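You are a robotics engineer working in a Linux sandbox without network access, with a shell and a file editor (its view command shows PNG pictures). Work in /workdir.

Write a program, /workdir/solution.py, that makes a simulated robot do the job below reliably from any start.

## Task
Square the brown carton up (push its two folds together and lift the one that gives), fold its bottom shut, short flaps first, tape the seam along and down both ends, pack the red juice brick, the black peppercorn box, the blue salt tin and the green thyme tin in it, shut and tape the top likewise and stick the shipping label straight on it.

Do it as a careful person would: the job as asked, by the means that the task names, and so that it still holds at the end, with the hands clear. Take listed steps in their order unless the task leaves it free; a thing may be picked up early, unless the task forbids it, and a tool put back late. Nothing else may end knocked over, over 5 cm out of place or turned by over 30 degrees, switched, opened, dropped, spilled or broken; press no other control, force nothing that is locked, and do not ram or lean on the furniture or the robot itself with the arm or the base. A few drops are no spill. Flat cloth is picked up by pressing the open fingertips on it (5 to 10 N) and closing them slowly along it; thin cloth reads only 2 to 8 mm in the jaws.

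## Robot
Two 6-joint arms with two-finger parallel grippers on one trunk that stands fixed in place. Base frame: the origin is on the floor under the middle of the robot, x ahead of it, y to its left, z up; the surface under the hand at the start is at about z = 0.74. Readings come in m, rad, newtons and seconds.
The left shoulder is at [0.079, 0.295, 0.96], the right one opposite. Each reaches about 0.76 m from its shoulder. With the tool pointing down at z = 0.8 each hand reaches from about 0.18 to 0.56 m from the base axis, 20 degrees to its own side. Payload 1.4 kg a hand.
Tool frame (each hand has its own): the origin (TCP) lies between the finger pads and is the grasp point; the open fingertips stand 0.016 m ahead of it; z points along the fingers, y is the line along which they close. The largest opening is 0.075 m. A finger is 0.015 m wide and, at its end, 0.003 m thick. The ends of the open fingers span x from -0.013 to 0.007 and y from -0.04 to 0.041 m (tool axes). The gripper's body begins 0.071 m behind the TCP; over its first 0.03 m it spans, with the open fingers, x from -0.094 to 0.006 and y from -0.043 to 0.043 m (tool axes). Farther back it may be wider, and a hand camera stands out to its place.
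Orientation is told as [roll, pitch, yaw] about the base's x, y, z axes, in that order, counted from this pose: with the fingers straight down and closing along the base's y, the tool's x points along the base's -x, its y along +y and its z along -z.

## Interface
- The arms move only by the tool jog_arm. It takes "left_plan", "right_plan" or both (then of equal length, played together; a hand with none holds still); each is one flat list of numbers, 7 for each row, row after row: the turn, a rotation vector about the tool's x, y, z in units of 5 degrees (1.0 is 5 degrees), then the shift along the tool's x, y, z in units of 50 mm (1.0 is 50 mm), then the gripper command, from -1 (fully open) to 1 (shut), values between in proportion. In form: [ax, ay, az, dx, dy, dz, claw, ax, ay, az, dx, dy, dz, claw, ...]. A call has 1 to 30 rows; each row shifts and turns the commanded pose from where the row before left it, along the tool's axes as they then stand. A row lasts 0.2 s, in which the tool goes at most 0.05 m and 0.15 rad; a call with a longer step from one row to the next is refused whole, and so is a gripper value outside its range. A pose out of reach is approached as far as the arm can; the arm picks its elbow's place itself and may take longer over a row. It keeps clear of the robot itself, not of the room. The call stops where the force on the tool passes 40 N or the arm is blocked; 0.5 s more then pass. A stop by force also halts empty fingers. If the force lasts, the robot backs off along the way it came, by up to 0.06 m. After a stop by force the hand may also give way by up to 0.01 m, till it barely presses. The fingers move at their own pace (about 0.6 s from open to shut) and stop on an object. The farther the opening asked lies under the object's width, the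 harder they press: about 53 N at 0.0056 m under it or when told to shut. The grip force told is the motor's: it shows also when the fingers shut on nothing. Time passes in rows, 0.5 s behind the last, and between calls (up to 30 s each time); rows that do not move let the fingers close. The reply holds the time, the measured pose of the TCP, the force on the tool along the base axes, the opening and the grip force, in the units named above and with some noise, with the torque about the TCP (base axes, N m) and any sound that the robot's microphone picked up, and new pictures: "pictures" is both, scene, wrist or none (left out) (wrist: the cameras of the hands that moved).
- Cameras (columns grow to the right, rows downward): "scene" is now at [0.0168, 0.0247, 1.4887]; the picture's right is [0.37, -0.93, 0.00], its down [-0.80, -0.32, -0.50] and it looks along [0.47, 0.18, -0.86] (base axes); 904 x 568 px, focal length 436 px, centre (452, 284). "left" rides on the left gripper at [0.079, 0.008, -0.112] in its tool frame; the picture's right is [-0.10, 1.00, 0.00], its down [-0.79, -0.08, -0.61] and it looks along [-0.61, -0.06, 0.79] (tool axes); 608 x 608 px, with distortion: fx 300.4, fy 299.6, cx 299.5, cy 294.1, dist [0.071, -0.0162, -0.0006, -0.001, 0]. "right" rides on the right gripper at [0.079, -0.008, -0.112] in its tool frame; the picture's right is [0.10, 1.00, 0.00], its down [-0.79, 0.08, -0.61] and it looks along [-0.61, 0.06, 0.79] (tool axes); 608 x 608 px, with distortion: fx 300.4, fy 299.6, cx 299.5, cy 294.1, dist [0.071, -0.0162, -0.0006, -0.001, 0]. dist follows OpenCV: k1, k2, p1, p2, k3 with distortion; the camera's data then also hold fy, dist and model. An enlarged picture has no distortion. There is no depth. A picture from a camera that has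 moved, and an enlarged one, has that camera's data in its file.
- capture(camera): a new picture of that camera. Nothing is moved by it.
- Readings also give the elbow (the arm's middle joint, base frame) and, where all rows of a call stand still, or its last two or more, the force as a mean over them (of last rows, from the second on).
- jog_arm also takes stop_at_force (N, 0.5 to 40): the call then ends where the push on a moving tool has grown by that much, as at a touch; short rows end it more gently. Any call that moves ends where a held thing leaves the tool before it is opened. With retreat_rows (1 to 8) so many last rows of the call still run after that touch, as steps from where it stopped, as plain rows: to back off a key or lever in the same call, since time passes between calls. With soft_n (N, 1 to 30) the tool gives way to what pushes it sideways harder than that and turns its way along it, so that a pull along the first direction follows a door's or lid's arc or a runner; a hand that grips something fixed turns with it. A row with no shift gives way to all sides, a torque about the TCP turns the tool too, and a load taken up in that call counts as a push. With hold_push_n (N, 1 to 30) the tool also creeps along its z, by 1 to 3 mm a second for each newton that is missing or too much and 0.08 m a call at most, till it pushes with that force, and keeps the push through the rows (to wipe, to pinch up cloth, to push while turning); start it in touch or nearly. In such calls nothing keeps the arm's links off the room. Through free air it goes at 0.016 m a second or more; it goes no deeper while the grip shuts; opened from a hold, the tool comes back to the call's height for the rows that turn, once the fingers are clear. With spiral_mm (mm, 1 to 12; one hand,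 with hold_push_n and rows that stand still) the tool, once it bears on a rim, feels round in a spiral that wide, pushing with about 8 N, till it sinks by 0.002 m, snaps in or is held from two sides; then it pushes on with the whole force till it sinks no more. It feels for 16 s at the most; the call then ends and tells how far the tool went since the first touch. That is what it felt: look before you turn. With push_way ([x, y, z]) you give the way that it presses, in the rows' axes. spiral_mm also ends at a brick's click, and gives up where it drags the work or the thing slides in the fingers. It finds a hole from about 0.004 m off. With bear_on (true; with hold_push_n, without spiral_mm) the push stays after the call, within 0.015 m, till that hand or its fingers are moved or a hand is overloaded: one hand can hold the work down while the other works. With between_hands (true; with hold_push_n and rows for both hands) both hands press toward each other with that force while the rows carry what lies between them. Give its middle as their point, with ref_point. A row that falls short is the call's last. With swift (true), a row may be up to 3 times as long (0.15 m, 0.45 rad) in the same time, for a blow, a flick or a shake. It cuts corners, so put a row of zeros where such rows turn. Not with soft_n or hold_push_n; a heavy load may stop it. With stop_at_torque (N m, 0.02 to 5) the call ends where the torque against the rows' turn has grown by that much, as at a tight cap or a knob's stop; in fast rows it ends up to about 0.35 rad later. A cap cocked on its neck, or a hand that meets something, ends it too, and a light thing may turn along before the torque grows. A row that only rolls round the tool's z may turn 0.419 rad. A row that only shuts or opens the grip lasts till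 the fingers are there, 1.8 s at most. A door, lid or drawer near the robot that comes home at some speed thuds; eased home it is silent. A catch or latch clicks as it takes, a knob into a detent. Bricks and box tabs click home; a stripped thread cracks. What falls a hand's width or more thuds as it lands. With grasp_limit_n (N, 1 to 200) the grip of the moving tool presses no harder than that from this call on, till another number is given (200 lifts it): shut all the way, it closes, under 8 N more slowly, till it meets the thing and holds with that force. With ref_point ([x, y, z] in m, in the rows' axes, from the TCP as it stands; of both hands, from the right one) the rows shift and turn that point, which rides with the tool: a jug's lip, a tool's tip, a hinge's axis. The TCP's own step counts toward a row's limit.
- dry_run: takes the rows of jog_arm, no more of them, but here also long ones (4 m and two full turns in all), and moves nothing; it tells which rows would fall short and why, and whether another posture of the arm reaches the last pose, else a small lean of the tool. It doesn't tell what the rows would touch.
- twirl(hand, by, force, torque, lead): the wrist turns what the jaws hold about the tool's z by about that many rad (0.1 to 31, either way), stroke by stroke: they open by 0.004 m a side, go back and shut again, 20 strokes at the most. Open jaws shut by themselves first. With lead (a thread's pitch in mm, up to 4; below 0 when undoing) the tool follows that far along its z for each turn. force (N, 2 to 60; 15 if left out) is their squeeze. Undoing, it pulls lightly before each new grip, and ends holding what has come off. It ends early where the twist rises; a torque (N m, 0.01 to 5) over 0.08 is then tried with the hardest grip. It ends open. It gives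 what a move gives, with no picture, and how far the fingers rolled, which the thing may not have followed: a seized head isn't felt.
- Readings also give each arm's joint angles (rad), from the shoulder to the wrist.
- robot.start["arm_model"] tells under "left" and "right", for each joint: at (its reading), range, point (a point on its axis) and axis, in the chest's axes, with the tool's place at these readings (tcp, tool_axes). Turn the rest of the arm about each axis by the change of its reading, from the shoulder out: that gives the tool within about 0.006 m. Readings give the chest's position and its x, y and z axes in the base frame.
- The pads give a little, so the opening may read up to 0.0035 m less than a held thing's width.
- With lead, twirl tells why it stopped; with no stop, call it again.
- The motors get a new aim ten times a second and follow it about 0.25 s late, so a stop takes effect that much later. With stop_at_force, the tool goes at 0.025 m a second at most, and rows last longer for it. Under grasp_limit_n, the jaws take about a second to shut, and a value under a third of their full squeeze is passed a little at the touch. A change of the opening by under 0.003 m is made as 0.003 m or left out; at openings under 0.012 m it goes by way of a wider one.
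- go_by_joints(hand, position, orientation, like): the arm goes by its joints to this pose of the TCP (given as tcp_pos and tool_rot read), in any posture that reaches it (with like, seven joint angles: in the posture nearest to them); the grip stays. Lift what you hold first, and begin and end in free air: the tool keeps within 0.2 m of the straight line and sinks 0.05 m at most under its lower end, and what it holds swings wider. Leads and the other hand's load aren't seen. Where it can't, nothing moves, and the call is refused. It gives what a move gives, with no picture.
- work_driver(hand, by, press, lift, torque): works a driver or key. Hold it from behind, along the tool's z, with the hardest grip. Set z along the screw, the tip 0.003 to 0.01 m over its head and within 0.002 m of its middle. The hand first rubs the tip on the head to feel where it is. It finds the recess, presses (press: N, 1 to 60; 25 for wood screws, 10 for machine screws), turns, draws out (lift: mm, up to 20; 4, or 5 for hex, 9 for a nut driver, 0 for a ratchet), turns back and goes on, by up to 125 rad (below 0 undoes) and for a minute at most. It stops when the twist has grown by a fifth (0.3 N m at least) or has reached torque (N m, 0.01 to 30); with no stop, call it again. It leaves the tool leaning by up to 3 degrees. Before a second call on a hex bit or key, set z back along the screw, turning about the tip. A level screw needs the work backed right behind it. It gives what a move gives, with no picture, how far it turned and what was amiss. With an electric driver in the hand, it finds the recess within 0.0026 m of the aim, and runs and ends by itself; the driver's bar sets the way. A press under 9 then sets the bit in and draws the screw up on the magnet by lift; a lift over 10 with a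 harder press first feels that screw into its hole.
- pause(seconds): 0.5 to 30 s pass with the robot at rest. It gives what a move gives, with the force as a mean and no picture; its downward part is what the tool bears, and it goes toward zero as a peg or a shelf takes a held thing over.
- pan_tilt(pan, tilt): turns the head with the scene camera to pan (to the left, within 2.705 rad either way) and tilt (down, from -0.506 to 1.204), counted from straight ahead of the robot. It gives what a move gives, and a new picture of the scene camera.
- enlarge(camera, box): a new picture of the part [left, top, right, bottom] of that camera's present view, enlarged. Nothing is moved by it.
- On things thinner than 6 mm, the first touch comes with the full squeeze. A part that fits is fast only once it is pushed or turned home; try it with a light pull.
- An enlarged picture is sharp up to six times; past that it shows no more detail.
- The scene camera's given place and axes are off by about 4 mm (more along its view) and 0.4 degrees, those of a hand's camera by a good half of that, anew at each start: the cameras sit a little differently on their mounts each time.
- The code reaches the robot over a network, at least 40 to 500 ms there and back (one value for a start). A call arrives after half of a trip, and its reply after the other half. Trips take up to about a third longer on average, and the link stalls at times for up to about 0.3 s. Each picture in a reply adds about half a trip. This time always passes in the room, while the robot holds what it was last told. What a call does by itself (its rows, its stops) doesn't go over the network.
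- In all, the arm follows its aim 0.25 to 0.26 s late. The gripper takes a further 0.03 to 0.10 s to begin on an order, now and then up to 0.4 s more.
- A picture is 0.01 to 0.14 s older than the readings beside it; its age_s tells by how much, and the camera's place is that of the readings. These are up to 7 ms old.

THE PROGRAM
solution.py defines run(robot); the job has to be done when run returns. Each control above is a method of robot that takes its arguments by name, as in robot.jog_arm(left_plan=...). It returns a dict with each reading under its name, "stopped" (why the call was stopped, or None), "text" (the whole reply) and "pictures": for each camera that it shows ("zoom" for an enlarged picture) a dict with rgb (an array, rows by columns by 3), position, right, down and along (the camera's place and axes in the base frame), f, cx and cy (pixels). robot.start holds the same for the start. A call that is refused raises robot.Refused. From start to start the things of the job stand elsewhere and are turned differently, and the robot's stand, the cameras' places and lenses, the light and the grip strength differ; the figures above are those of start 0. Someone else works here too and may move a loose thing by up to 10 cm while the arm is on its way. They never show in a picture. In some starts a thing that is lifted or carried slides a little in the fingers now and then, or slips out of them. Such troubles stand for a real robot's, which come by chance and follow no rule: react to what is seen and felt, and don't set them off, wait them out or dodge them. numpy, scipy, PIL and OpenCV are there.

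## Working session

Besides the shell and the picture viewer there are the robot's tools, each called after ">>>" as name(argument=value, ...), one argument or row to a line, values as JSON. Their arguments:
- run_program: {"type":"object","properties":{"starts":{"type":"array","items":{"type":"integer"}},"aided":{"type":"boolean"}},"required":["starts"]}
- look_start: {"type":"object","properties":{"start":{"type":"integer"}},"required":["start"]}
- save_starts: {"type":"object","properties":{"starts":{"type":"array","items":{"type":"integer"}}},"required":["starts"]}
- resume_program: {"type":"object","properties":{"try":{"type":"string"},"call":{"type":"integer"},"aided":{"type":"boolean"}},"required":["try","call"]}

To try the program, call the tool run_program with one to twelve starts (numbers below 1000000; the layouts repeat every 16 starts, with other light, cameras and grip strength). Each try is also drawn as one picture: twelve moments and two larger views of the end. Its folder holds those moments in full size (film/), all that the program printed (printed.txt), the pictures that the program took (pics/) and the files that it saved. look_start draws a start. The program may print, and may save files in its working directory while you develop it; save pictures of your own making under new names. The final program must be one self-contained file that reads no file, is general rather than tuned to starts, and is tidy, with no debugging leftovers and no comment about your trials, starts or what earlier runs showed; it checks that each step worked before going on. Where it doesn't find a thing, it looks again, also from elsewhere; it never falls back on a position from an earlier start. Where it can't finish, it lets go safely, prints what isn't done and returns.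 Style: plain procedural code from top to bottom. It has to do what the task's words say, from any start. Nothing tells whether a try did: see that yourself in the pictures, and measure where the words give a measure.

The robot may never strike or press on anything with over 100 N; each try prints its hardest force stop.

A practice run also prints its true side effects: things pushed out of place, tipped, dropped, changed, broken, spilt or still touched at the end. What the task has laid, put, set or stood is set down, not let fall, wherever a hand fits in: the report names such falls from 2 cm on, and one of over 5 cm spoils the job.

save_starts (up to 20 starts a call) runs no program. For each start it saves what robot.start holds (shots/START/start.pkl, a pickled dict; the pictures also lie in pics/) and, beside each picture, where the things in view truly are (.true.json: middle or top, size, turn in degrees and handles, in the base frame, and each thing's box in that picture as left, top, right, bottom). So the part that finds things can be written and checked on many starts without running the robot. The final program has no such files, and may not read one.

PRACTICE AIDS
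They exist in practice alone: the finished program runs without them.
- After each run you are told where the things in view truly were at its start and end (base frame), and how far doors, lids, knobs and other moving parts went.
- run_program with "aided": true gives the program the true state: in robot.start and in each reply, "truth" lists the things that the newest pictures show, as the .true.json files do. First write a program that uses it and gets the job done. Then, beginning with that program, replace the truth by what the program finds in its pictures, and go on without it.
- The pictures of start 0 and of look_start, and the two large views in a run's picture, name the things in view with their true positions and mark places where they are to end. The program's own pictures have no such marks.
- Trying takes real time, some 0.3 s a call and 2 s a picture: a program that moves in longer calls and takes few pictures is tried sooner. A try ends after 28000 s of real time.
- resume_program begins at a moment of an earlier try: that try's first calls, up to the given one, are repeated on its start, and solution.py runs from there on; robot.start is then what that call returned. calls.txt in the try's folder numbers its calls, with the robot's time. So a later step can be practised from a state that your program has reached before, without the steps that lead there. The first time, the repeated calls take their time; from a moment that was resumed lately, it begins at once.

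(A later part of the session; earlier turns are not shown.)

```bash
cd /workdir && cat src/a_arm.py
```

```text
import itertools
import re
import cv2
import numpy as np
from scipy.spatial.transform import Rotation
HANDS = ('left', 'right')
OTHER = {'left': 'right', 'right': 'left'}
TABLE = 0.74
D = np.pi / 180
S = {}
class Failed(Exception): pass
def V(*a): return np.array(a, float)
X, Y, Z = np.eye(3)
DOWN = np.diag([-1., 1., -1.])
def norm(v): return np.linalg.norm(v, axis=-1)
def unit(v): return np.asarray(v, float) / norm(v)[..., None]
def expm(w): return cv2.Rodrigues(np.asarray(w, float))[0]
def logm(R): return Rotation.from_matrix(R).as_rotvec()
def rx(a): return expm(X * a)
def ry(a): return expm(Y * a)
def rz(a): return expm(Z * a)
def wrap(a): return (a + np.pi) % (2 * np.pi) - np.pi
def heading(v): return np.arctan2(v[1], v[0])
def level(a): return V(np.cos(a), np.sin(a), 0)
def axes(z, x):
    z = unit(z); x = unit(np.asarray(x, float) - np.dot(x, z) * z)
    return np.column_stack([x, np.cross(z, x), z])
def frame(R, p):
    T = np.eye(4); T[:3, :3] = R; T[:3, 3] = p
    return T
def inv(T): return frame(T[:3, :3].T, -T[:3, :3].T @ T[:3, 3])
def at(T, *p): return np.asarray(p[0] if len(p) == 1 else p, float) @ T[:3, :3].T + T[:3, 3]
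def shifted(T, d): return frame(T[:3, :3], T[:3, 3] + d)
def between(a, b, t): return frame(a[:3, :3] @ expm(logm(a[:3, :3].T @ b[:3, :3]) * t), a[:3, 3] + (b[:3, 3] - a[:3, 3]) * t)
# ---- the arms; a pose is the frame of the fingertips
BASE = {'left': V(0.06, 0.3, 0.96), 'right': V(0.06, -0.3, 0.96)}
UPPER, FORE, FORE_BEND, LINK = 0.264, np.hypot(0.245, 0.06), np.arctan2(0.06, 0.245), 0.074
TCP = V(0, 0, -0.016)
WRIST = V(-0.044, 0, -0.1823)
LOW = V(-2.58, -1.535, 0.035, -1.535, -1.535, -2.059)
HIGH = V(2.58, 2.059, 3.054, 1.535, 1.535, 2.059)
STIFF = V(80, 80, 80, 10, 10, 10)
SAG = 0.12
S['fix'] = {h: np.zeros(24) for h in HANDS}
def dot(a, b): return np.sum(a * b, -1)
def ideal_joints(hand, T):
    T = np.asarray(T); x, z = T[..., :3, 0], T[..., :3, 2]
    w = T[..., :3, 3] + T[..., :3, :3] @ WRIST - BASE[hand]
    turn = np.arctan2(w[..., 1], w[..., 0])
    out = np.stack([np.cos(turn), np.sin(turn), 0 * turn], -1)
    swing = np.arcsin(np.clip(dot(z, np.cross(Z, out)), -1, 1))
    dip = np.arctan2(-z[..., 2], dot(z, out))
    r, h = dot(w, out) - 0.02 - LINK * np.cos(dip), w[..., 2] + LINK * np.sin(dip)
    d = np.hypot(r, h)
    bend = np.arccos(np.clip((d * d - UPPER ** 2 - FORE ** 2) / (2 * UPPER * FORE), -1, 1))
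    shoulder = np.arctan2(r, h) - np.arctan2(FORE * np.sin(bend), UPPER + FORE * np.cos(bend))
    x0 = -np.sin(dip)[..., None] * out - np.cos(dip)[..., None] * Z
    q = np.stack([turn, shoulder, bend + FORE_BEND, wrap(dip + np.pi / 2 - shoulder - bend - FORE_BEND), swing, np.arctan2(dot(np.cross(x0, x), z), dot(x0, x))], -1)
    return q, d
def ideal_links(hand, q):
    q = np.asarray(q, float)[..., None]; c, s = np.cos, np.sin
    out = c(q[..., 0, :]) * X + s(q[..., 0, :]) * Y
    lean = lambda a: s(a) * out + c(a) * Z
    a = q[..., 1, :] + q[..., 2, :]; b = a + q[..., 3, :]
    shoulder = BASE[hand] + 0.02 * out
    elbow = shoulder + UPPER * lean(q[..., 1, :])
    f = elbow + FORE * lean(a - FORE_BEND); w = f + LINK * lean(b)
    z = lean(b) * c(q[..., 4, :]) + np.cross(Z, out) * s(q[..., 4, :]); x0 = lean(b + np.pi / 2)
    x = x0 * c(q[..., 5, :]) + np.cross(z, x0) * s(q[..., 5, :])
    T = np.zeros(q.shape[:-2] + (4, 4)); T[..., 3, 3] = 1
    T[..., :3, :3] = np.stack([x, np.cross(z, x), z], -1); T[..., :3, 3] = w - T[..., :3, :3] @ WRIST
    balls = [shoulder + (elbow - shoulder) * t for t in (0.5, 0.75, 1)] + [f - t * lean(a) for t in (0.22, 0.16, 0.11, 0.055, 0)] + [w - 0.062 * x0, (w + f) / 2 - 0.03 * x0]
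    return T, np.stack(balls, -2)
ARM_RADII = V(0.04, 0.04, 0.048, 0.048, 0.042, 0.038, 0.036, 0.04, 0.042, 0.03)
def nudge(x): return frame(expm(x[:3]), x[3:])
def slack(q, fix):
    """How far the joints truly stand from their readings: a fixed part and the sag under the arm's weight."""
    a = q[..., 1] + q[..., 2]; b = a + q[..., 3]
    wrist = 1.1 * np.sin(b); elbow = wrist + 4.4 * np.sin(a - FORE_BEND)
    load = np.stack([0 * a, elbow + 7.8 * np.sin(q[..., 1]), elbow, wrist, 0.43 * np.cos(b) * np.sin(q[..., 4]), 0 * a], -1)
    return fix[:6] + (SAG + fix[6:12]) * load / STIFF
def seat(hand, fix): return shifted(nudge(fix[12:18]), BASE[hand] - expm(fix[12:15]) @ BASE[hand])
def links(hand, q, fix=None):
    """True poses for joint readings, and the middles of the balls that cover the arm."""
    fix = S['fix'][hand] if fix is None else fix; q = np.asarray(q, float)
    T, arm = ideal_links(hand, q + slack(q, fix)); B = seat(hand, fix)
    return B @ T, at(B, arm)
def fk(hand, q): return links(hand, q)[0]
def ik(hand, T):
    """Joint readings for true poses, and how far (rad) they keep from the arm's limits."""
    q, d = ideal_joints(hand, inv(seat(hand, S['fix'][hand])) @ np.asarray(T)); q = q - slack(q - slack(q, S['fix'][hand]), S['fix'][hand])
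    return q, np.minimum(np.minimum(q - LOW, HIGH - q).min(-1), (UPPER + FORE - d) * 10)
FINGER = np.array([(0.002, 0.001, -0.003, 0.003), (-0.008, 0.001, -0.003, 0.003), (0.001, 0.002, -0.016, 0.004), (-0.014, 0.002, -0.016, 0.004), (0, 0.003, -0.031, 0.005), (-0.022, 0.003, -0.031, 0.005),
                   (-0.002, 0.007, -0.051, 0.008), (-0.02, 0.007, -0.051, 0.008), (-0.038, 0.007, -0.051, 0.008), (-0.006, 0.014, -0.076, 0.014), (-0.04, 0.014, -0.076, 0.014), (-0.078, 0.012, -0.079, 0.013)])
PALM = np.array([(-0.044, 0, -0.182, 0.033), (-0.044, 0, -0.146, 0.031), (0.085, 0, -0.138, 0.02), (0.055, 0, -0.143, 0.013), (0.033, 0, -0.145, 0.012), (0.01, 0, -0.147, 0.012)]
                + [(x, y, -0.103, 0.017) for x in (-0.078, -0.044, -0.01) for y in (-0.028, 0, 0.028)])
def hand_balls(width, held=None):
    one = FINGER + V(0, width / 2, 0, 0)
    return np.vstack([np.stack([one, one * V(1, -1, 1, 1)], 1).reshape(-1, 4), PALM] + ([] if held is None else [held]))
def balls(hand, q, width=None):
    T, arm = links(hand, q)
    b = hand_balls(S['width'][hand] if width is None else width, S['held'][hand])
    return np.concatenate([b[:, :3] @ np.swapaxes(T[..., :3, :3], -1, -2) + T[..., None, :3, 3], arm], -2), np.r_[b[:, 3], ARM_RADII]
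def box(T, *size): return T, V(*size) / 2
def box_gap(b, P):
    d = np.abs((P - b[0][..., None, :3, 3]) @ b[0][..., :3, :3]) - b[1]
    return norm(np.maximum(d, 0)) + np.minimum(d.max(-1), 0)
def gap(hand, q, width=None, touch=(), skip=(), tips=16, other=None, carton=None):
    """The least room (m) round the arm. The fingertips may touch the things in touch; those in skip don't count."""
    P, r = balls(hand, q, width); least = np.full(P.shape[:-2], 1.0)
    for name, boxes in {**S['things'], **({'carton': carton} if carton else {})}.items():
        if name in skip: continue
        k = tips if name in touch else 0
        for b in boxes: least = np.minimum(least, (box_gap(b, P[..., k:, :]) - r[k:]).min(-1))
    if 'arm' not in skip:
        O, o = balls(OTHER[hand], np.reshape([joints(OTHER[hand]), S['aim'][OTHER[hand]]] if other is None else other, (-1, 6))); O, o = O.reshape(-1, 3), np.tile(o, len(O))
        d2 = dot(P, P)[..., None] + dot(O, O) - 2 * P @ O.T
        least = np.minimum(least, (np.sqrt(np.maximum(d2, 0)) - r[:, None] - o).min((-1, -2)) - 0.005)
    n = len(r) - len(ARM_RADII)
    own = norm(P[..., :n, None, :] - np.concatenate([P[..., n:n + 3, :], np.broadcast_to(BASE[hand], P[..., :1, :].shape)], -2)[..., None, :, :]) - r[:n, None] - 0.05
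    return np.minimum(least, own.min((-1, -2)))
def jacobian(hand, q, point=V(0, 0, 0)):
    T = fk(hand, q + 1e-4 * np.vstack([np.zeros(6), np.eye(6)]))
    p = T[:, :3, 3] + T[:, :3, :3] @ point
    return np.hstack([p[1:] - p[0], logm(T[1:, :3, :3] @ T[0, :3, :3].T)]).T / 1e-4
def give(hand, q, force, point=V(0, 0, 0)):
    """How far the soft joints yield while the hand pushes with this force."""
    return jacobian(hand, q, point)[:3].T @ force / STIFF
def droop(hand, Q):
    """How far the joints yield under what the hand holds."""
    return np.array([give(hand, q, *S['load'][hand]) if S['load'][hand] else 0 * q for q in Q])
def felt(hand, point=V(0, 0, 0)):
    q = joints(hand)
    return np.linalg.lstsq(jacobian(hand, q, point)[:3].T / STIFF[:, None], S['aim'][hand] - q, rcond=None)[0]
# ---- calls
def reading(hand):
    r = S['last']; R = Rotation.from_euler('xyz', r[hand + '_tool_rot']).as_matrix() @ DOWN
    return frame(R, r[hand + '_tcp_pos'] - R @ TCP)
def pose(hand): return fk(hand, joints(hand))
def tip(hand): return pose(hand)[:3, 3]
def joints(hand): return ideal_joints(hand, reading(hand))[0]
def opening(hand): return S['last'][hand + '_opening']
def begin(robot):
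    S.update(robot=robot, last=robot.start, n=0, heard='', adrift=set(), held={h: None for h in HANDS}, load={h: None for h in HANDS}, rng=np.random.default_rng(0), head=np.zeros(6), at={}, kind={})
    S['mount'] = {h: inv(reading(h)) @ camera_frame(robot.start['pictures'][h]) for h in HANDS if h in robot.start['pictures']}; S['size'] = 904, 568
    S['aim'], S['sent'] = [{h: joints(h) for h in HANDS} for _ in range(2)]
    S['width'] = {h: min(opening(h), 0.075) for h in HANDS}
    S['things'] = {'table': [box(frame(np.eye(3), (0.5, 0, TABLE - 0.1)), 3, 3, 0.2)], 'plate': [box(frame(np.eye(3), (0, 0, 0.87)), 0.314, 0.82, 0.05)],
                   'mast': [box(frame(np.eye(3), (-0.04, 0, 1.25)), 0.08, 0.08, 0.7)]}
def call(name, **kw):
    r = getattr(S['robot'], name)(**kw); S['n'] += 1
    if 'left_tcp_pos' in r: S['last'] = r
    S['heard'] += ' '.join(re.findall('heard:(.*)', r['text']))
    truth()  # dev
    return r
def note(hand, sent): S['sent'][hand] = sent; S['aim'][hand] = sent - droop(hand, [sent - droop(hand, [sent])[0]])[0]
def play(ways, speed=0.24, widths=None, rest=0, **kw):
    """Send the arms' aims through lists of joint angles of equal length."""
    S['width'].update(widths or {})
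    ways = {h: np.vstack([S['sent'][h], np.clip(w + droop(h, w), LOW + V(0, 0, 0.4, 0, 0, 0) + 0.02, HIGH - 0.02)]) for h, w in ways.items()}
    n = len(next(iter(ways.values()))); fine = np.linspace(0, n - 1, 8 * n - 7)
    along = lambda w, t: np.stack([np.interp(t, np.arange(n), c) for c in w.T], -1)
    cost = np.full(len(fine) - 1, 1e-6)
    for h, w in ways.items():
        Q = along(w, fine); T = fk(h, Q)
        turn = norm(logm(np.swapaxes(T[:-1, :3, :3], 1, 2) @ T[1:, :3, :3]))
        cost = np.max([cost, norm(np.diff(T[:, :3, 3] + T[:, :3, :3] @ TCP, axis=0)) / 0.2 / speed, turn / min(0.14, speed * 1.2), np.abs(np.diff(Q, axis=0)).max(1) / 0.2], 0)
    total = np.r_[0, np.cumsum(cost)]
    times = np.r_[np.interp(np.linspace(0, total[-1], int(np.ceil(total[-1] * 1.03)) + 1), total, fine), [n - 1] * rest]
    ways = {h: along(w, times) for h, w in ways.items()}
    for i in range(0, len(times) - 1, 30):
        plans = {}
        for h, w in ways.items():
            T = ideal_links(h, w[i:i + 31])[0] @ frame(np.eye(3), TCP); step = np.linalg.inv(T[:-1]) @ T[1:]
            claw = np.full(len(step), np.clip(1 - S['width'][h] / 0.0375, -1, 1))
            plans[h + '_plan'] = np.column_stack([logm(step[:, :3, :3]) / (5 * D), step[:, :3, 3] / 0.05, claw]).ravel().tolist()
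        r = call('jog_arm', **plans, **kw)
        for h, w in ways.items(): note(h, w[i:i + 31][-1])
        extra = [l for l in r['text'].split('\n') if not l.startswith(('t:', 'left_', 'right_', 'chest', 'head', 'stops so far', 'left joints', 'right joints'))]
        P('#%d t=%.1f' % (S['n'], r['t']), ' | '.join('%s p=%s F=%s o=%.4f' % (h[0], tip(h), np.round(felt(h), 1), opening(h)) for h in ways), *extra)
        if r['stopped'] or 'out of reach' in r['text']:
            P('!!', r['stopped'])
            bearing = {h: [S['aim'][h]] for h in HANDS if h not in ways and norm(felt(h)) > 3}
            for h in HANDS if r['stopped'] else ways: note(h, joints(h)); S['adrift'].add(h)
            P('   ft', *[S['last'][h + '_ft_force'] for h in HANDS])  # dev
            if 'left the tool' in r['text'] and all(S['held'][h] is None for h in ways):
                row = min(i + int(re.search(r'row (\d+)', r['stopped'])[1]), len(times) - 1)
                if bearing: play(bearing)
                return play({h: w[row:] for h, w in ways.items()}, speed, **kw)
            raise Failed(r['stopped'] or 'out of reach')
    return r
def line(hand, poses, start=None, step=0.012):
    """Joint angles along straight lines through the poses."""
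    way, a = [], fk(hand, S['aim'][hand]) if start is None else start
    for b in poses:
        n = int(max(norm(b[:3, 3] - a[:3, 3]) / step, norm(logm(a[:3, :3].T @ b[:3, :3])) / 0.08)) + 1
        way += [between(a, b, (k + 1) / n) for k in range(n)]; a = b
    q, m = ik(hand, way)
    if m.min() < 0: P('UNREACHABLE', hand, q[m.argmin()], m.min())
    return q
def go(hand, *poses, speed=0.1, width=None, **kw):
    return play({hand: line(hand, poses)}, speed, None if width is None else {hand: width}, **kw)
def jaws(hand, width, **kw): return play({hand: [S['aim'][hand]]}, widths={hand: width}, **kw)
def bear(hand, T, force=0 * Z, point=0 * Z):
    """The aims with which the hand stands at these poses while it pushes with these forces."""
    q = ik(hand, np.reshape(T, (-1, 4, 4)))[0]
    return [a + give(hand, a, f, point) for a, f in zip(q, np.broadcast_to(force, (len(q), 3)))]
def push(hand, T, force, speed=0.06, point=0 * Z, **kw): return play({hand: bear(hand, T, force, point)}, speed, **kw)
def servo(hand, T, times=2, speed=0.06, limit=15):
    """Go to a pose, making up for what the joints lag, with no more than this force."""
    goal = ik(hand, T)[0]; off = S['aim'][hand] - joints(hand)
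    for i in range(times):
        if i: off = S['aim'][hand] - goal + 0.9 * (goal - joints(hand))
        force = norm(np.linalg.lstsq(jacobian(hand, goal)[:3].T / STIFF[:, None], off, rcond=None)[0])
        play({hand: [goal + off * min(1, limit / (force + 1e-9))]}, speed)
def route(hand, a, b, room=0.025, **kw):
    """A free way through joint space from a to b; near its ends it may be as tight as they are."""
    ends = gap(hand, np.array([a, b]), **kw); rng = S['rng']
    def free(u, v):
        Q = np.linspace(u, v, int(np.abs(u - v).max() / 0.04) + 2)
        need = np.minimum(room, np.minimum(ends[0] - 0.002 + 0.05 * norm(Q - a), ends[1] - 0.002 + 0.05 * norm(Q - b)))
        return (gap(hand, Q, **kw) >= need).all()
    if free(a, b): return [b]
    trees = [[(a, None)], [(b, None)]]
    def trace(node): return [] if node is None else trace(node[1]) + [node[0]]
    for k in range(3000):
        one, two = trees[k % 2], trees[1 - k % 2]
        goal = np.clip(a + (b - a) * rng.random() + rng.normal(size=6) * rng.choice([0.2, 0.5, 1.0]) + V(0, -0.2, 0, 0, 0, 0), LOW + V(0.1, 0.8, 0.7, 0.1, 0.3, 0.1), HIGH - V(0.1, 0.1, 0.3, 0.1, 0.3, 0.1))
        near = min(one, key=lambda n: norm(n[0] - goal)); q = near[0] + (goal - near[0]) * min(1, 0.5 / norm(goal - near[0]))
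        if not free(near[0], q): continue
        one.append((q, near)); meet = min(two, key=lambda n: norm(n[0] - q))
        if free(q, meet[0]):
            way = trace(one[-1]) + trace(meet)[::-1]; way = way[::-1] if k % 2 else way
            for _ in range(30):
                way = [p for u, v in zip(way, way[1:]) for p in ([u, (u + v) / 2] if len(way) < 6 else [u])] + [b]
                i, j = sorted(rng.choice(len(way), 2, replace=False))
                if j > i + 1 and free(way[i], way[j]): way = way[:i + 1] + way[j:]
            return way[1:]
    raise Failed('no free way for the %s hand' % hand)
def travel(hand, goal, width=None, speed=0.24, **kw):
    q = ik(hand, goal)[0] if np.ndim(goal) == 2 else goal
    wide = max(S['width'][hand], width or 0) if width is None or norm(q - S['aim'][hand]) < 0.8 else width
    play({hand: route(hand, S['aim'][hand], q, width=wide, **kw)}, speed, None if width is None else {hand: width})
    if hand in S['adrift']:
        T = ideal_links(hand, S['sent'][hand])[0]; S['adrift'].remove(hand)
        r = call('go_by_joints', hand=hand, position=at(T, TCP).tolist(), orientation=Rotation.from_matrix(T[:3, :3] @ DOWN).as_euler('xyz').tolist())
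        P('sync', hand, np.round(felt(hand), 1), r['t'], r['text'][:150])  # dev
def ways(make, *ranges):
    """The lists of poses that make gives for all settings, and a small price for those that come later in their ranges."""
    index = list(itertools.product(*[range(len(r)) for r in ranges]))
    WHICH.append([[r[i] for r, i in zip(ranges, k)] for k in index])  # dev
    return np.array([make(*[r[i] for r, i in zip(ranges, k)]) for k in index]), np.sum(index, 1) * 3e-4, WHICH[-1]
def pick(hand, T, options, enough=0.02, **kw):
    """The best of these ways, laid into the frame T, and its room and reach as a share of enough."""
    poses = T @ options[0]; q, m = ik(hand, poses)
    score = np.minimum(m.min(1) * 0.1, (1.5 - np.abs(np.diff(q, axis=1)).max((1, 2), initial=0)) * 0.1); ok = score > 0
    if ok.any(): score[ok] = np.minimum(score[ok], gap(hand, q[ok], **kw).min(1))
    score = np.minimum(score, enough) - ~ok; k = (score - options[1]).argmax()
    if not S.get('quiet'): P('  chose', hand, options[2][k], round(score[k], 4), why(hand, poses[k], enough, **kw))  # dev
    return poses[k], score[k] / enough
def tool(lean, toward, camera, *p):
    """A pose with the fingers tilted from straight down toward a heading, and the camera so far round from that heading, in degrees."""
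    return frame(aim_axes(lean * D, toward * D, (toward + camera) * D), p[0] if len(p) == 1 else p)
def place(x, y, turn): return frame(rz(turn), V(x, y, TABLE))
GRID = np.array(list(itertools.product(np.linspace(-1, 1, 7), np.linspace(-1, 1, 5), [0])))
def clearance(boxes, skip=()):
    """The least room between these boards and the other things."""
    P = np.vstack([at(T, GRID * half) for T, half in boxes])
    return min(box_gap(b, P).min() for name, others in S['things'].items() if name not in ('table', 'carton', *skip) for b in others)
def inside(P):
    """How far these points keep from the table's edges."""
    return (TOP[1][:2] - np.abs(at(inv(S['at']['table']), P)[..., :2])).min()
def search(rate, choices, prices):
    """The choice with the best rating less its price; a rating is 1 at most."""
    best = -np.inf, None; S['quiet'] = True
    for k in np.argsort(prices):
        if 1 - prices[k] <= best[0]: break
        worst = 1
        for r in rate(choices[k]):
            worst = min(worst, r)
            if worst - prices[k] <= best[0]: break
        else: best = worst - prices[k], choices[k], worst
    S['quiet'] = False; P('  search', np.round(best[2], 2), 'price %.2f' % (best[2] - best[0]))
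    return best[1:]
def aim_axes(lean, toward, camera):
    """Fingers tilted by lean from straight down toward a heading, with the camera on the side of another heading."""
    return expm(level(toward - np.pi / 2) * lean) @ rz(camera + np.pi) @ DOWN
```

```bash
cd /workdir && cat src/b_see.py && cat src/z_dev.py
```

```text
# ---- pictures
CORNERS = np.array(list(itertools.product((-1, 1), repeat=3)), float)
CYLINDER = np.array([level(a * D) + z * Z for a in range(0, 360, 20) for z in (-1, 1)])
HUES = {'brown': V(1, 0, -1), 'grey': V(-1, 0, 1), 'red': V(1, -1, 0), 'green': V(-1, 2, -1) / 2, 'blue': V(-1, 0, 1)}
def solids(boxes, form=CORNERS): return [(T, form * half) for T, half in boxes]
def camera_frame(p): return frame(Rotation.from_matrix(np.column_stack([p['right'], p['down'], p['along']])).as_matrix(), p['position'])
def picture(p):
    """A picture freed of distortion, with its camera's frame and matrix."""
    M = np.array([[p['f'], 0, p['cx']], [0, p.get('fy', p['f']), p['cy']], [0, 0, 1]]); rgb = np.asarray(p['rgb'], np.uint8)
    if 'dist' in p: rgb = cv2.undistort(rgb, M, np.array(p['dist'], float))
    return {'rgb': rgb.astype(np.float32), 'T': camera_frame(p), 'M': M, 'hidden': np.zeros(rgb.shape[:2], np.uint8)}
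def pixel(pic, P, T=None):
    p = at(inv(pic['T'] if T is None else T), P) @ pic['M'].T
    return p[..., :2] / np.maximum(p[..., 2:], 1e-3)
def sample(image, uv, border=0):
    uv = np.asarray(np.clip(uv, -1e4, 1e4), np.float32); flat = uv.reshape(len(uv), -1, 2)
    return cv2.remap(image, flat[..., 0], flat[..., 1], cv2.INTER_LINEAR, borderValue=border).reshape(uv.shape[:-1] + image.shape[2:])
def paint(pic, bodies):
    """The mask of what these convex bodies cover."""
    mask = np.zeros(pic['hidden'].shape, np.uint8)
    for T, points in bodies:
        P = at(T, points); P = P[at(inv(pic['T']), P)[:, 2] > 0.01]
        if len(P): cv2.fillConvexPoly(mask, cv2.convexHull(np.clip(pixel(pic, P) * 8, -1e5, 1e5).astype(np.int32)), 1, shift=3)
    return mask
def hide(pic, P, r):
    """Mark what these balls hide."""
    for c, radius in zip(at(inv(pic['T']), P), r):
        if c[2] < 0.3 * norm(c) or norm(c) < 1.05 * radius: continue
        rim = (c + CYLINDER[::2, :2] @ axes(c, Y)[:, :2].T * radius / np.sqrt(1 - radius ** 2 / dot(c, c))) @ pic['M'].T
        if rim[:, 2].min() > 0.002: cv2.fillConvexPoly(pic['hidden'], (rim[:, :2] / rim[:, 2:]).astype(np.int32), 1)
def view(camera, p):
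    """A picture with its camera's corrected place, and what the robot itself hides in it."""
    pic = picture(p); pic['told'] = pic['T']
    if camera == 'scene': pic['T'] = pic['T'] @ nudge(S['head'])
    else:
        pic['q'] = joints(camera); pic['T'] = pose(camera) @ inv(reading(camera)) @ pic['T'] @ nudge(S['fix'][camera][18:])
        pic['hidden'][max(0, int(p['cy'] + 0.42 * p['f'])):] = 1
    for hand in HANDS:
        P, r = balls(hand, joints(hand), opening(hand)); n = 24 if hand == camera else None
        hide(pic, P[:n], r[:n] + (0.003 if hand == camera else 0.008))
        if hand != camera: hide(pic, BASE[hand] + np.outer((-0.04, 0.02, 0.08), Z), [0.055] * 3)
    for T, half in S['things']['plate']: pic['hidden'] |= paint(pic, [(T, GRID * (half + 0.004) + z * half * Z) for z in (-1, 1)])
    pic['hidden'][:5] = pic['hidden'][-5:] = pic['hidden'][:, :5] = pic['hidden'][:, -5:] = 1
    return pic
def look(camera): return view(camera, call('capture', camera=camera)['pictures'][camera])
def turn_head(pan, tilt=1.0):
    pic = view('scene', call('pan_tilt', pan=pan, tilt=tilt)['pictures']['scene']); S['eye'] = {k: pic[k] for k in ('T', 'M')}
    return pic
def close_up(point, half):
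    """A picture from the head, enlarged to this many metres round the point."""
    size = V(*S['size']); r = half * S['eye']['M'][0, 0] / norm(point - S['eye']['T'][:3, 3]); r = size * min(r / size[1], 0.5)
    u = np.clip(pixel(S['eye'], point), r, size - r)
    return view('scene', call('enlarge', camera='scene', box=[int(a) for a in np.r_[u - r, u + r]])['pictures']['zoom'])
def tone(pic, name):
    """How strongly each pixel shows this colour."""
    if name not in pic:
        c = cv2.GaussianBlur(pic['rgb'], (0, 0), 0.8); total = c.sum(-1) + 30; chroma = np.ptp(c, axis=-1) / total
        pic[name] = np.float32(c @ HUES[name] / total if name in HUES else 0.15 * np.log(total) * (1 if name == 'white' else -1) - 0.5 * chroma * (name == 'black'))
    return pic[name]
def outline(pic, bodies, step=4):
    """Points on the bodies' common outline: whose they are, where on it, the outward direction in the picture, and their pixels."""
    whose, local, normal, uv = [], [], [], []
    for k, (T, points) in enumerate(bodies):
        c = pixel(pic, at(T, points)); ring = cv2.convexHull(c.astype(np.float32), returnPoints=False)[:, 0]
        for i, j in zip(ring, np.roll(ring, -1)):
            n = min(int(norm(c[j] - c[i]) / step + 0.5), 150)
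            if not n: continue
            p = points[i] + (points[j] - points[i]) * ((np.arange(n) + 0.5) / n)[:, None]
            whose += [k] * n; local.append(p); uv.append(pixel(pic, at(T, p))); normal += [unit((c[j] - c[i])[::-1] * (1, -1))] * n
    if not whose: return np.zeros(0, int), np.zeros((0, 3)), np.zeros((0, 2)), np.zeros((0, 2))
    whose, local, normal, uv = np.array(whose), np.vstack(local), np.array(normal), np.vstack(uv)
    mask = paint(pic, bodies).astype(np.float32)
    free = (sample(mask, uv + 2 * normal) + sample(mask, uv + 6 * normal) < 0.3) & (sample(mask, uv - 4 * normal) > 0.5)
    return whose[free], local[free], normal[free], uv[free]
def edges(pic, image, uv, normal, reach):
    """Where, along each normal, the image steps down; by how much; and whether that line is in plain view."""
    w = max(2, reach // 4); t = np.arange(-reach - w, reach + w + 1.0)
    lines = uv[:, None] + t[:, None] * normal[:, None]
    run = np.cumsum(sample(image, lines), 1)
    fall = (2 * run[:, w:-w] - run[:, :-2 * w] - run[:, 2 * w:]) / w
    i = (fall * np.exp(-0.3 * (t[w:-w] / reach) ** 2))[:, 1:-1].argmax(1) + 1; k = np.arange(len(uv))
    a, b, c = fall[k, i - 1], fall[k, i], fall[k, i + 1]
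    off = t[w + i] + 0.5 + np.clip(0.5 * (a - c) / np.minimum(a - 2 * b + c, -1e-6), -1, 1)
    return off, b, sample(pic['hidden'].astype(np.float32), lines, 1).max(1) < 0.5
def solve(misfit, x, spread, scale, times=3):
    """Robust least squares with a pull toward zero; spread is each unknown's likely size."""
    for _ in range(times):
        r = misfit(x); J = np.column_stack([misfit(x + 1e-3 * s * e) - r for s, e in zip(spread, np.eye(len(x)))]) / 1e-3
        w = 1 / (1 + (r / scale) ** 2) ** 2 / scale ** 2
        x = x - spread * np.linalg.solve(J.T @ (J * w[:, None]) + np.eye(len(x)), J.T @ (w * r) + x / spread)
    return x
def fit_outline(pics, colour, floor, shape, x, spread, reaches, camera=lambda x, pic: pic['T']):
    """Fit the unknowns x so that the outline of the bodies shape(x) lies on the edges of this colour; gives the share of it that does."""
    for reach in reaches:
        seen, bodies, count = [], shape(x), 0
        for pic in pics:
            image = np.maximum(tone(pic, colour), floor); moved = dict(pic, T=camera(x, pic)); whose, local, normal, uv = outline(moved, bodies)
            if not len(uv): continue
            off, fall, clear = edges(pic, image, uv, normal, reach); ok = clear & (fall > 0.03); count += clear.sum()
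            seen.append((pic, whose[ok], local[ok], normal[ok], dot(uv[ok], normal[ok]) + off[ok]))
        if count < 12: return x, 0
        def misfit(x):
            T = np.array([b[0] for b in shape(x)])
            return np.concatenate([dot(pixel(pic, (T[k, :3, :3] @ p[..., None])[..., 0] + T[k, :3, 3], camera(x, pic)), n) - goal for pic, k, p, n, goal in seen])
        x = solve(misfit, x, spread, reach / 2.5)
    return x, (np.abs(misfit(x)) < reach / 2.5).sum() / count
def slid(T, x):
    """A frame turned about the upright through its origin by x[2], and shifted by x[0] and x[1]."""
    return frame(rz(x[2]) @ T[:3, :3], T[:3, 3] + V(x[0], x[1], 0))
def scan(pics, colour, floor, plates, spots, turns, margin):
    """The few frames, at these spots and turns, in which this colour best steps down across the rims of these plates."""
    rim = GRID[np.abs(GRID).max(1) > 0.99]; inner, outer = [np.vstack([at(T, rim * np.maximum(half + m, half / 4)) for T, half in plates]) for m in (-margin, margin)]
    score = np.zeros((len(turns), len(spots)))
    for pic in pics:
        image = np.where(pic['hidden'], np.nan, np.maximum(cv2.GaussianBlur(tone(pic, colour), (0, 0), 1.5), floor)).astype(np.float32)
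        for k, turn in enumerate(turns):
            a, b = [sample(image, pixel(pic, spots[:, None] + P @ rz(turn).T), np.nan) for P in (inner, outer)]
            score[k] += np.nan_to_num(np.clip(a - b, -0.05, 0.2)).mean(1)
    best = []
    for _ in range(3):
        k, i = np.unravel_index(score.argmax(), score.shape); best.append(frame(rz(turns[k]), spots[i])); score[:, norm(spots - spots[i]) < 3 * margin] = -1
    return best
def refine(pics, colour, floor, bodies, T, slack):
    """The frame near T in which the outline of these bodies fits the pictures, and the share of it that does."""
    pixels = max(pic['M'][0, 0] / norm(pic['T'][:3, 3] - T[:3, 3]) for pic in pics); size = max(norm(at(B, points)).max() for B, points in bodies)
    x, share = fit_outline(pics, colour, floor, lambda x: [(slid(T, x) @ B, points) for B, points in bodies], np.zeros(3), V(slack, slack, slack / size) * 2, np.geomspace(max(slack * pixels, 6), 4, 4).astype(int))
    return slid(T, x), share
def spread_over(T, half, step):
    """Points that cover this level rectangle."""
    return at(T, np.array(list(itertools.product(np.arange(-half[0], half[0], step), np.arange(-half[1], half[1], step), [0]))))
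# ---- practice only
WHICH = []
def why(hand, poses, enough, skip=(), force=None, **kw):
    q, m = ik(hand, np.array(poses)); names = list(S['things']) + ['arm']; out = {'reach': (round(m.min(), 2), int(m.argmin()), np.round(q[m.argmin()], 1).tolist())} if m.min() < enough * 10 else {}
    for n in names + ['self']:
        g = gap(hand, q, skip=[k for k in names if k != n or k in skip], **kw)
        if g.min() < enough: out[n] = (round(g.min(), 3), int(g.argmin()))
    return str(out).replace('np.float64', '')
TR = {}
def truth():
    T = {t['name'].replace('brown carton ', ''): t for t in S['last'].get('truth', [])}; TR.update(T)
    return T
def show(tag=''):
    T = truth(); c = T.get('brown carton')
    P('   T', tag, (c['centre'], c['yaw'], c['tilt']) if c else None, ' '.join('%s:%.0f' % (''.join(w[0] for w in n.split()), t['now']) for n, t in sorted(T.items()) if abs(t.get('now', 0)) > 2 and n not in ('back wall',)))
def true_frame(name): return frame(rz(TR[name]['yaw'] * D), TR[name]['centre'])
MARKS = {}
def mark(name):
    MARKS[name] = pickle.dumps(({k: v for k, v in S.items() if k not in ('robot', 'last')}, TR)); P('MARK', name, S['n'])
    pickle.dump(MARKS, open('marks.pkl', 'wb'))
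def restore():
    import base64, zlib
    if 'STATE' not in globals(): return None
    s, t = pickle.loads(zlib.decompress(base64.b64decode(STATE[1]))); S.update(s); TR.update(t); S['sent'] = s.get('sent', dict(s['aim']))
    return STATE[0]
import pickle
np.set_printoptions(suppress=True, precision=4, linewidth=200)
LOG = []
def P(*a):
    if not LOG: LOG.append(open('log.txt', 'w'))
    print(*a, file=LOG[0], flush=True)
def loc(C,tag):
    show(tag);P('      ',*['%s %s %s'%(h[0],np.round(at(inv(C),tip(h)),3),np.round(C[:3,:3].T@felt(h),1)) for h in HANDS])
def draw(pic,solids,name):
    im=np.ascontiguousarray(pic['rgb'].astype(np.uint8)[:,:,::-1]);im[pic['hidden']>0,0]=140
    for group in solids:
        for u in outline(pic,group)[3]: cv2.circle(im,tuple(int(a) for a in u),1,(255,255,0),-1)
    cv2.imwrite(name,im)
def report(tag,pic=None):
    T,h=S['things']['carton'][0];c=truth().get('brown carton')
    P('  ==',tag,'front wall err',c and np.round((T[:3,3]-c['centre'])*1e3),'K',np.round(S['K'][:3,3],3),'long axis %.1f skew %.1f'%(heading(S['K'][:3,0])/D,S['skew']/D),np.round(S['flaps']/D).astype(int).tolist());show()
    if pic is not None: draw(pic,[solids(carton_boxes())],'fit_%03d.jpg'%S['n'])
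def versus(name,T,true=None):
    t=TR.get(true or name)
    P('  found',name,np.round(T[:3,3],3),round(heading(T[:3,0])/D,1),t and ('err',np.round((T[:3,3]-t['centre'])*1e3),round(wrap(heading(T[:3,0])-t['yaw']*D)/D,1)))
```

```bash
cd /workdir && cat src/c_find.py && cat t2.py && cat t1.py | head -30 && cat mk.py b.sh q.sh m.sh
```

```text
# ---- the things, and where they are
LENGTH, WIDTH, HEIGHT, FLAP, BOARD = 0.21, 0.15, 0.106, 0.0755, 0.0035
LABEL = V(0.114, 0.076)
ITEMS = {'red juice brick': V(0.085, 0.048, 0.036), 'black peppercorn box': V(0.068, 0.044, 0.03), 'blue salt tin': V(0.052, 0.052, 0.04), 'green thyme tin': V(0.046, 0.046, 0.038)}
def offset(*p): return frame(np.eye(3), p)
def panels(K, skew=np.pi / 2, flaps=np.zeros((2, 4))):
    """The carton's boards as boxes: 4 walls (front, left, back, right), their bottom flaps, their top flaps."""
    d = V(-np.cos(skew), np.sin(skew), 0) * WIDTH / 2
    ring = [-X * LENGTH / 2 - d, X * LENGTH / 2 - d, X * LENGTH / 2 + d, -X * LENGTH / 2 + d]
    walls, lids = [], [[], []]
    for i in range(4):
        p, q = ring[i], ring[(i + 1) % 4]; u = unit(q - p); out = V(u[1], -u[0], 0); mid = (p + q + out * BOARD) / 2; h = HEIGHT / 2 - 0.004 * (i % 2)
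        walls.append(box(K @ frame(np.transpose([u, Z, out]), mid), norm(q - p), 2 * h, BOARD))
        for end, up in enumerate((-1, 1)):
            c, s = np.cos(flaps[end][i]), np.sin(flaps[end][i]); v = c * up * Z - s * out
            lids[end].append(box(K @ frame(np.transpose([u, v, c * up * out + s * Z]), mid + up * h * Z + v * FLAP / 2), norm(q - p) - 0.006, FLAP, BOARD))
    return walls + lids[0] + lids[1]
def lying(C, skew):
    """The frame of the carton lying on its front wall. C is that wall's frame: x toward the top flaps, y toward the left fold."""
    R = C[:3, [1, 2, 0]]
    return frame(R, C[:3, 3] + BOARD * Z + R @ V(-np.cos(skew), np.sin(skew), 0) * WIDTH / 2)
def carton_boxes(): return panels(S['K'], S['skew'], S['flaps'])
def set_carton(K, skew, flaps):
    S.update(K=K, skew=skew, flaps=np.array(flaps, float)); S['things']['carton'] = carton_boxes()
TOP = box(offset(0, 0, -0.012), 0.7, 0.95, 0.024)
LEAFLET = box(frame(ry(-60 * D), (0.076, 0, 0.132)), 0.305, 0.42, 0.003)
DISC, HANDLE = box(offset(0.0345, 0.0075, 0.027), 0.073, 0.073, 0.001), box(offset(-0.089, -0.017, 0), 0.127, 0.021, 0.032)
SHEET = box(offset(0, -WIDTH / 2, 0.005), HEIGHT + 2 * FLAP, LENGTH + WIDTH, 0.01)
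# For each kind: its colour and that colour's floor, its height, its plates to scan for, its bodies, the turns to try, its obstacles.
KINDS = {'table': ('grey', -9, 0, [TOP], solids([TOP]), np.arange(-80, 81, 4), [box(offset(0, 0, -0.1), 4, 4, 0.2), box(offset(0, 0.625, 0), 4, 0.3, 4), box(offset(0.5, 0, 0), 0.3, 4, 4), box(offset(0, -0.99, 0), 0.7, 1, 0.1)]),
         'leaflet': ('white', -9, 0, [LEAFLET], solids([LEAFLET]), np.arange(-30, 31, 5), [LEAFLET, box(offset(0.14, 0, 0.08), 0.1, 0.42, 0.16)]),
         'label': ('white', -9, 0.075, [box(np.eye(4), *LABEL, 0)], solids([box(np.eye(4), *LABEL, 0.0005)]), np.arange(-60, 61, 8), [box(offset(0.026, 0, -0.0375), 0.118, 0.12, 0.075), box(offset(-0.045, 0, 0), 0.024, 0.1, 0.004)]),
         'gun': ('red', 0.2, 0.029, [DISC, HANDLE], solids([DISC], CYLINDER) + solids([HANDLE]), np.arange(0, 360, 6),
                 [box(offset(0.0345, 0.0075, 0), 0.11, 0.11, 0.058), box(offset(0.12, -0.03, 0), 0.07, 0.065, 0.058), box(offset(-0.09, -0.017, 0), 0.13, 0.024, 0.034)]),
         'carton': ('brown', -9, 0, [SHEET], solids(panels(lying(np.eye(4), 2 * D), 2 * D)), np.arange(-90, 90, 4), [SHEET])}
def item_kinds(name):
    """The ways in which an item can rest on the table, the upright one first."""
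    colour, size = name.split()[0], ITEMS[name]; floor = {'red': 0.2, 'black': -9}.get(colour, 0.03); round_ = name.endswith('tin')
    for R in (np.eye(3), rx(90 * D), ry(90 * D))[:3 - round_]:
        whole = box(np.eye(4), *np.abs(R @ size)); turns = [0] if round_ and R[2, 2] > 0.5 else np.arange(0, 180, 15)
        yield colour, floor, whole[1][2], [whole], solids([box(frame(R, 0 * Z), *size)], CYLINDER if round_ else CORNERS), np.array(turns), [whole]
def set_thing(name, T, kind=None):
    S['at'][name] = T; S['kind'][name] = kind = kind or S['kind'][name]; S['things'][name] = [(T @ B, half) for B, half in kind[6]]
def slots_show(pics, C):
    """How dark the slots between the flat carton's flaps are, if it lies in this frame."""
    lines = at(C, np.array([[(x * side, LENGTH / 2 - WIDTH + y, 0.012) for y in np.arange(-0.012, 0.0121, 0.001)] for x in np.arange(0.065, 0.12, 0.005) for side in (1, -1)]))
    light = np.vstack([sample(np.where(pic['hidden'], np.nan, tone(pic, 'white')), pixel(pic, lines), np.nan) for pic in pics])
    return np.nansum(np.median(light, 1) - light.min(1)) / max(np.isfinite(light).all(1).sum(), 1)
def find(name, pics):
    """Search these pictures for a thing on the table: its frame, the share of its outline that is seen to fit, and its kind."""
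    best = None, 0, None
    for kind in item_kinds(name) if name in ITEMS else [KINDS[name]]:
        colour, floor, height, plates, bodies, turns, _ = kind; margin = np.clip(max(half[1] for _, half in plates) / 8, 0.011, 0.035)
        T, half = (place(0.45, -0.15, 0), V(0.45, 0.55)) if name == 'table' else (S['at']['table'], TOP[1])
        for G in scan(pics, colour, floor, plates, spread_over(T, half, margin) + height * Z, turns * D + heading(T[:3, 0]), margin):
            for G in [G, G @ frame(rz(np.pi), -WIDTH * Y)] if name == 'carton' else [G]:
                G, share = refine(pics, colour, floor, bodies, G, 1.3 * margin)
                if name == 'carton' and slots_show(pics, G) < slots_show(pics, G @ frame(rz(np.pi), -WIDTH * Y)): continue
                if share > best[1] + 0.1: best = G, share, kind
        if best[1] > 0.8: break
    return best
def views(hand, point, near, far, count=100000):
    """Free postures in which the hand's camera sees this point from between these distances."""
    Q = S['rng'].uniform(LOW + V(0.5, 0.7, 0.6, 0.1, 0.15, 0.1), HIGH - V(0.9, 0.6, 0.3, 0.1, 0.15, 0.1), (count, 6))
    T = fk(hand, Q) @ S['mount'][hand]; v = point - T[:, :3, 3]; d = norm(v); v = unit(v)
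    ok = (d > near) & (d < far) & (dot(v, T[:, :3, 2]) > np.cos(22 * D)) & (v[:, 2] < -0.55) & (dot(v, T[:, :3, 1]) < 0.1)
    ok &= np.min([box_gap(S['things']['plate'][0], point - v * d[:, None] * t) for t in np.linspace(0.2, 1, 9)], 0) > 0.03; Q = Q[ok]
    return Q[gap(hand, Q) > 0.06]
def look_at(hand, point):
    """A picture of this point from a hand's camera, or none."""
    Q = views(hand, point, 0.25, 0.45)
    if not len(Q): return []
    travel(hand, Q[(norm(Q - S['aim'][hand]) * 0.1 + (fk(hand, Q) @ S['mount'][hand])[:, 2, 2]).argmin()], 0.075, room=0.05)
    return [look(hand)]
def park(*hands):
    """Bring these hands, or both, out of the head's view of the table."""
    for hand in hands or HANDS:
        Q = np.array([(turn if hand == 'left' else -turn, back, 1.5, 1.25, 0, 0) for turn in (0.3, 0.15, 0, -0.15) for back in (-0.35, -0.55, -0.75)])
        q = Q[np.minimum(gap(hand, Q, skip=['arm']), 0.045).argmax()]
        if norm(q - S['aim'][hand]) > 0.05: travel(hand, q)
def hunt(name, pics=()):
    """Search for a thing in these pictures, then with the head turned, then with the hands' cameras over the table."""
    def pictures():
        yield list(pics) or [look('scene')]
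        park(); more = [turn_head(S['pan'] + turn, 1.1) for turn in (0.6, -0.6)] + [turn_head(S['pan'])]; yield more
        for hand, x, y in (('right', -0.15, -0.3), ('left', -0.2, 0.3), ('right', -0.2, 0), ('left', 0.1, 0.3)):
            more = look_at(hand, at(S['at']['table'], x, y, 0)); park(hand); yield more
    for pics in pictures():
        T, share, kind = find(name, pics)
        P('  hunt', name, round(share, 2))  # dev
        if share > SEEN.get(name, 0.6): return set_thing(name, T, kind)
        if name == 'table': break
    raise Failed('the %s is not to be seen' % name)
SEEN = {'table': 0.3, 'leaflet': 0.4}
def check(name, pics, slack=0.012):
    """Fit a thing near its last place; gives whether it is still there."""
    colour, floor, _, _, bodies, _, _ = S['kind'][name]; T, share = refine(pics, colour, floor, bodies, S['at'][name], slack)
    if share > 0.55: set_thing(name, T)
    versus('%s %.2f' % (name, share), T, {'gun': 'red tape gun', 'label': 'shipping label', 'carton': 'brown carton'}.get(name, name))  # dev
    draw(pics[0], [[(T @ B, p) for B, p in bodies]], 'fit_%03d_%s.jpg' % (S['n'], name.split()[0]))  # dev
    return share > 0.55
def locate(name):
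    """Measure closely where a thing is, and search for it if it is not at its last place."""
    for _ in range(3):
        middle = np.mean([T[:3, 3] for T, _ in S['things'][name]], 0); half = max(norm(at(T, CORNERS * half) - middle).max() for T, half in S['things'][name])
        if check(name, [close_up(middle, half + 0.03)]): return
        for hand in sorted(HANDS, key=lambda hand: norm(middle - BASE[hand]))[:1]:
            pics = look_at(hand, middle); park(hand)
            if pics and check(name, pics, 0.025): return
        hunt(name)
    raise Failed('the %s cannot be made out' % name)
def calibrate_head():
    """Learn how the head's camera sits on its mount, from pictures of the flat carton with the head turned several ways."""
    C = S['at']['carton']; middle = at(C, SHEET[0][:3, 3]); bodies = KINDS['carton'][4]; pics = []
    for turn, tilt in ((0.6, 1.0), (0, 0.75), (-0.6, 1.0), (0, 1.2)):
        turn_head(heading(middle) + turn, tilt); pics.append(close_up(middle, 0.2))
    spread = np.r_[[0.35 * D] * 3, 0.003, 0.003, 0.005, 0.02, 0.02, 0.1]
    x, share = fit_outline(pics, 'brown', -9, lambda x: [(slid(C, x[6:]) @ B, points) for B, points in bodies], np.zeros(9), spread, (24, 12, 6, 4, 4), lambda x, pic: pic['told'] @ nudge(x[:6]))
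    if share > 0.5: S['head'] = x[:6]; set_thing('carton', slid(C, x[6:]))
    P('head', round(share, 2), np.round(x[:3] / D, 2), np.round(x[3:6] * 1e3, 1))  # dev
    turn_head(S['pan'])
    return share > 0.5
ARM_SPREAD = np.r_[V(1, 1, 1, 2.5, 2.5, 2.5) * D, [0.07] * 6, [0.6 * D] * 3, [0.006] * 3, [0.25 * D] * 3, [0.002] * 3]
def calibrate(hand, count=14):
    """Learn where the arm truly stands, from pictures of the flat carton that its camera takes in many postures."""
    C = S['at']['carton']; bodies = [(C @ B, points) for B, points in KINDS['carton'][4]]; mount = S['mount'][hand]
    Q = views(hand, at(C, SHEET[0][:3, 3]), 0.27, 0.42, 300000); stops, pics = list(Q[:1]), []
    while len(stops) < min(count, len(Q)): stops.append(Q[np.min([norm((Q - q) * V(2, 2, 2, 1, 1, 0.7)) for q in stops], 0).argmax()])
    while stops:
        travel(hand, stops.pop(np.argmin([norm(q - S['aim'][hand]) for q in stops])), 0.075, room=0.05); pics.append(look(hand))
    park(hand)
    x, share = fit_outline(pics, 'brown', -9, lambda x: bodies, np.zeros(24), ARM_SPREAD, (40, 40, 24, 12, 6, 4), lambda x, pic: links(hand, pic['q'], x)[0] @ mount @ nudge(x[18:]))
    P('calibrated', hand, len(Q), round(share, 2), np.round(x[:6] / D, 1), np.round(x[6:12], 2), np.round(x[12:15] / D, 1), np.round(x[15:18] * 1e3))  # dev
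    if share > 0.5: S['fix'][hand] = x
    return share > 0.5
def survey():
    """Find the table and all that is on it, and learn the cameras' and the arms' errors."""
    S['pan'] = 0; hunt('table', [turn_head(pan, 0.9) for pan in (0.5, -0.3)]); park()
    S['pan'] = np.clip(heading(S['at']['table'][:3, 0]) / 2, -0.4, 0.4); pics = [turn_head(S['pan'] + turn) for turn in (0.5, -0.5, 0)]
    for name in ('table', 'leaflet', 'label', 'carton', *ITEMS, 'gun'): hunt(name, pics)
    for step in (calibrate_head, lambda: calibrate('left'), lambda: calibrate('right')):
        for attempt in range(3):
            before = S['at']['carton']; good = step(); locate('carton')
            if good and norm((S['at']['carton'] - before)[:3, 3]) < 0.02: break
        else: raise Failed('the cameras and arms do not agree')
    for name in ('label', *ITEMS, 'gun'): locate(name)
from t1 import *
exec(open('src/c_find.py').read())
import t1
for f in ('src/a_arm.py','src/b_see.py','src/z_dev.py','src/c_find.py'): exec(open(f).read())
def P(*a): print(*a)
S.update(at={},kind={},things={})
for i in map(int,sys.argv[1:]):
    L=pickle.load(open(f'runs/007_start{i}/truth.pkl','rb'));TR.clear();TR.update({t['name']:t for l in L for t in l})
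    pics=[loadp(f'runs/007_start{i}/pics/00{k}_scene.png') for k in (2,3,4)]
    for p in pics: p['hidden']|=paint(p,[(offset(0,0,0.87),GRID*V(0.161,0.414,0)+z*0.025*Z) for z in (-1,1)])
    out=[]
    for n in ('table','leaflet','label','carton',*ITEMS,'gun'):
        t=time.time();T,s,k=find(n,pics)
        if T is None: out.append(n+' none');continue
        set_thing(n,T,k);tr=TR.get({'gun': 'red tape gun', 'label': 'shipping label', 'carton': 'brown carton'}.get(n,n))
        out.append('%s %.2f %s'%(n.split()[0],s,'(%.3f %.3f %.0f)'%(*T[:2,3],heading(T[:3,0])/D) if not tr or n=='leaflet' else '[%d %d %d %.0f]'%(*(T[:3,3]-tr['centre'])*1e3,wrap(heading(T[:3,0])-tr['yaw']*D)/D)))
    print(i,*out,'%.1fs'%(time.time()-t))
    draw(pics[1],[[(S['at'][n]@B,p) for B,p in S['kind'][n][4]] for n in S['at']],'v/f%d.png'%i)
import json,glob,time,sys
for f in ('src/a_arm.py','src/b_see.py','src/z_dev.py'): exec(open(f).read())
def P(*a): print(*a)
def loadp(f):
    p=json.load(open(f[:-4]+'.json'));p={k:(np.array(v) if isinstance(v,list) else v) for k,v in p.items()};p['rgb']=cv2.imread(f)[:,:,::-1].copy();return picture(p)
I=np.eye(4);up=lambda *p:frame(np.eye(3),p)
if __name__=='__main__':
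  # leaflet, table and gun shapes
  pics=[loadp('runs/003_start5/pics/004_zoom.png')]
  def shape(x): return solids([box(place(0.65+x[0],-0.13+x[1],x[2])@frame(ry(-70*D+x[3]),0*Z)@up((0.28+x[4])/2,0,0),0.28+x[4],0.42+x[5],0.003)])
  for y in (-0.05,0,0.05,0.08):
    x,s=fit_outline(pics,'white',shape,V(0,y,0,0,0,0),V(.05,.05,.1,.1,.02,.02),(60,40,20,10,5));print(x,s)
  draw(pics[0],[shape(x)],'v/a.png')
  pics=[loadp('runs/003_start5/pics/005_zoom.png')];G=frame(rz(10*D),(0.404,-0.381,0.769))
  def shape(x): return solids([box(G@up(0.0345+x[0],0.0075+x[1],0.027),0.07+x[2],0.07+x[2],0.001)],CYLINDER)+solids([box(G@up(-0.09+x[3],-0.017+x[4],x[8]),0.128+x[5],0.022+x[6],0.034+x[7])])
  x,s=fit_outline(pics,'red',shape,np.zeros(9),V(*[.01]*8,0.0001),(20,10,5,4));print(x,s)
  draw(pics[0],[shape(x)],'v/b.png')
  pics=[loadp('runs/007_start%d/pics/00%d_scene.png'%(6,k)) for k in (2,3,4)]
  def shape(x): return solids([box(place(0.68+x[0],0.06+x[1],x[2])@up(0,0,-0.012),0.7+x[3],0.95,0.024)])
  x,s=fit_outline(pics,'grey',shape,np.zeros(4),V(.03,.03,.1,.03),(20,10,5,4));print(x,s)
  draw(pics[1],[shape(x)],'v/c.png')
import sys,pickle,base64,zlib,glob
files=[a for a in sys.argv[1:] if a.endswith('.py')];rest=[a for a in sys.argv[1:] if not a.endswith('.py')]
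src=''.join(open(f).read() for f in files)
if rest:
    d=glob.glob('runs/'+rest[0]+'*')[0];m=pickle.load(open(d+'/marks.pkl','rb'))[rest[1]]
    src+='\nSTATE=%r\n'%((rest[1],base64.b64encode(zlib.compress(m))),);print(d,'call',pickle.loads(m)[0]['n'])
open('solution.py','w').write(src)
# b.sh xfile [run mark]
python mk.py lib2.py see1.py gun0.py job1.py tape1.py pack1.py label1.py dev.py "$@"
grep -vE '^(#|      )' $(ls -d runs/*/ | tail -1)log.txt | sed 's/  */ /g; s/np.float64//g; s/bbf:90 //; s/fbf:90 //; s/lbf:90 //; s/rbf:90//' | cut -c1-${1:-190}
# m.sh cols width pattern [tail n]: montage of last run's pictures
R=$(ls -d runs/* | tail -1); F=$(ls $R/pics/*.png | grep -v '/000_' | grep -E "$3" | tail -${4:-12}); [ -n "$F" ] && python mont.py v/a.png $1 $2 $F
```

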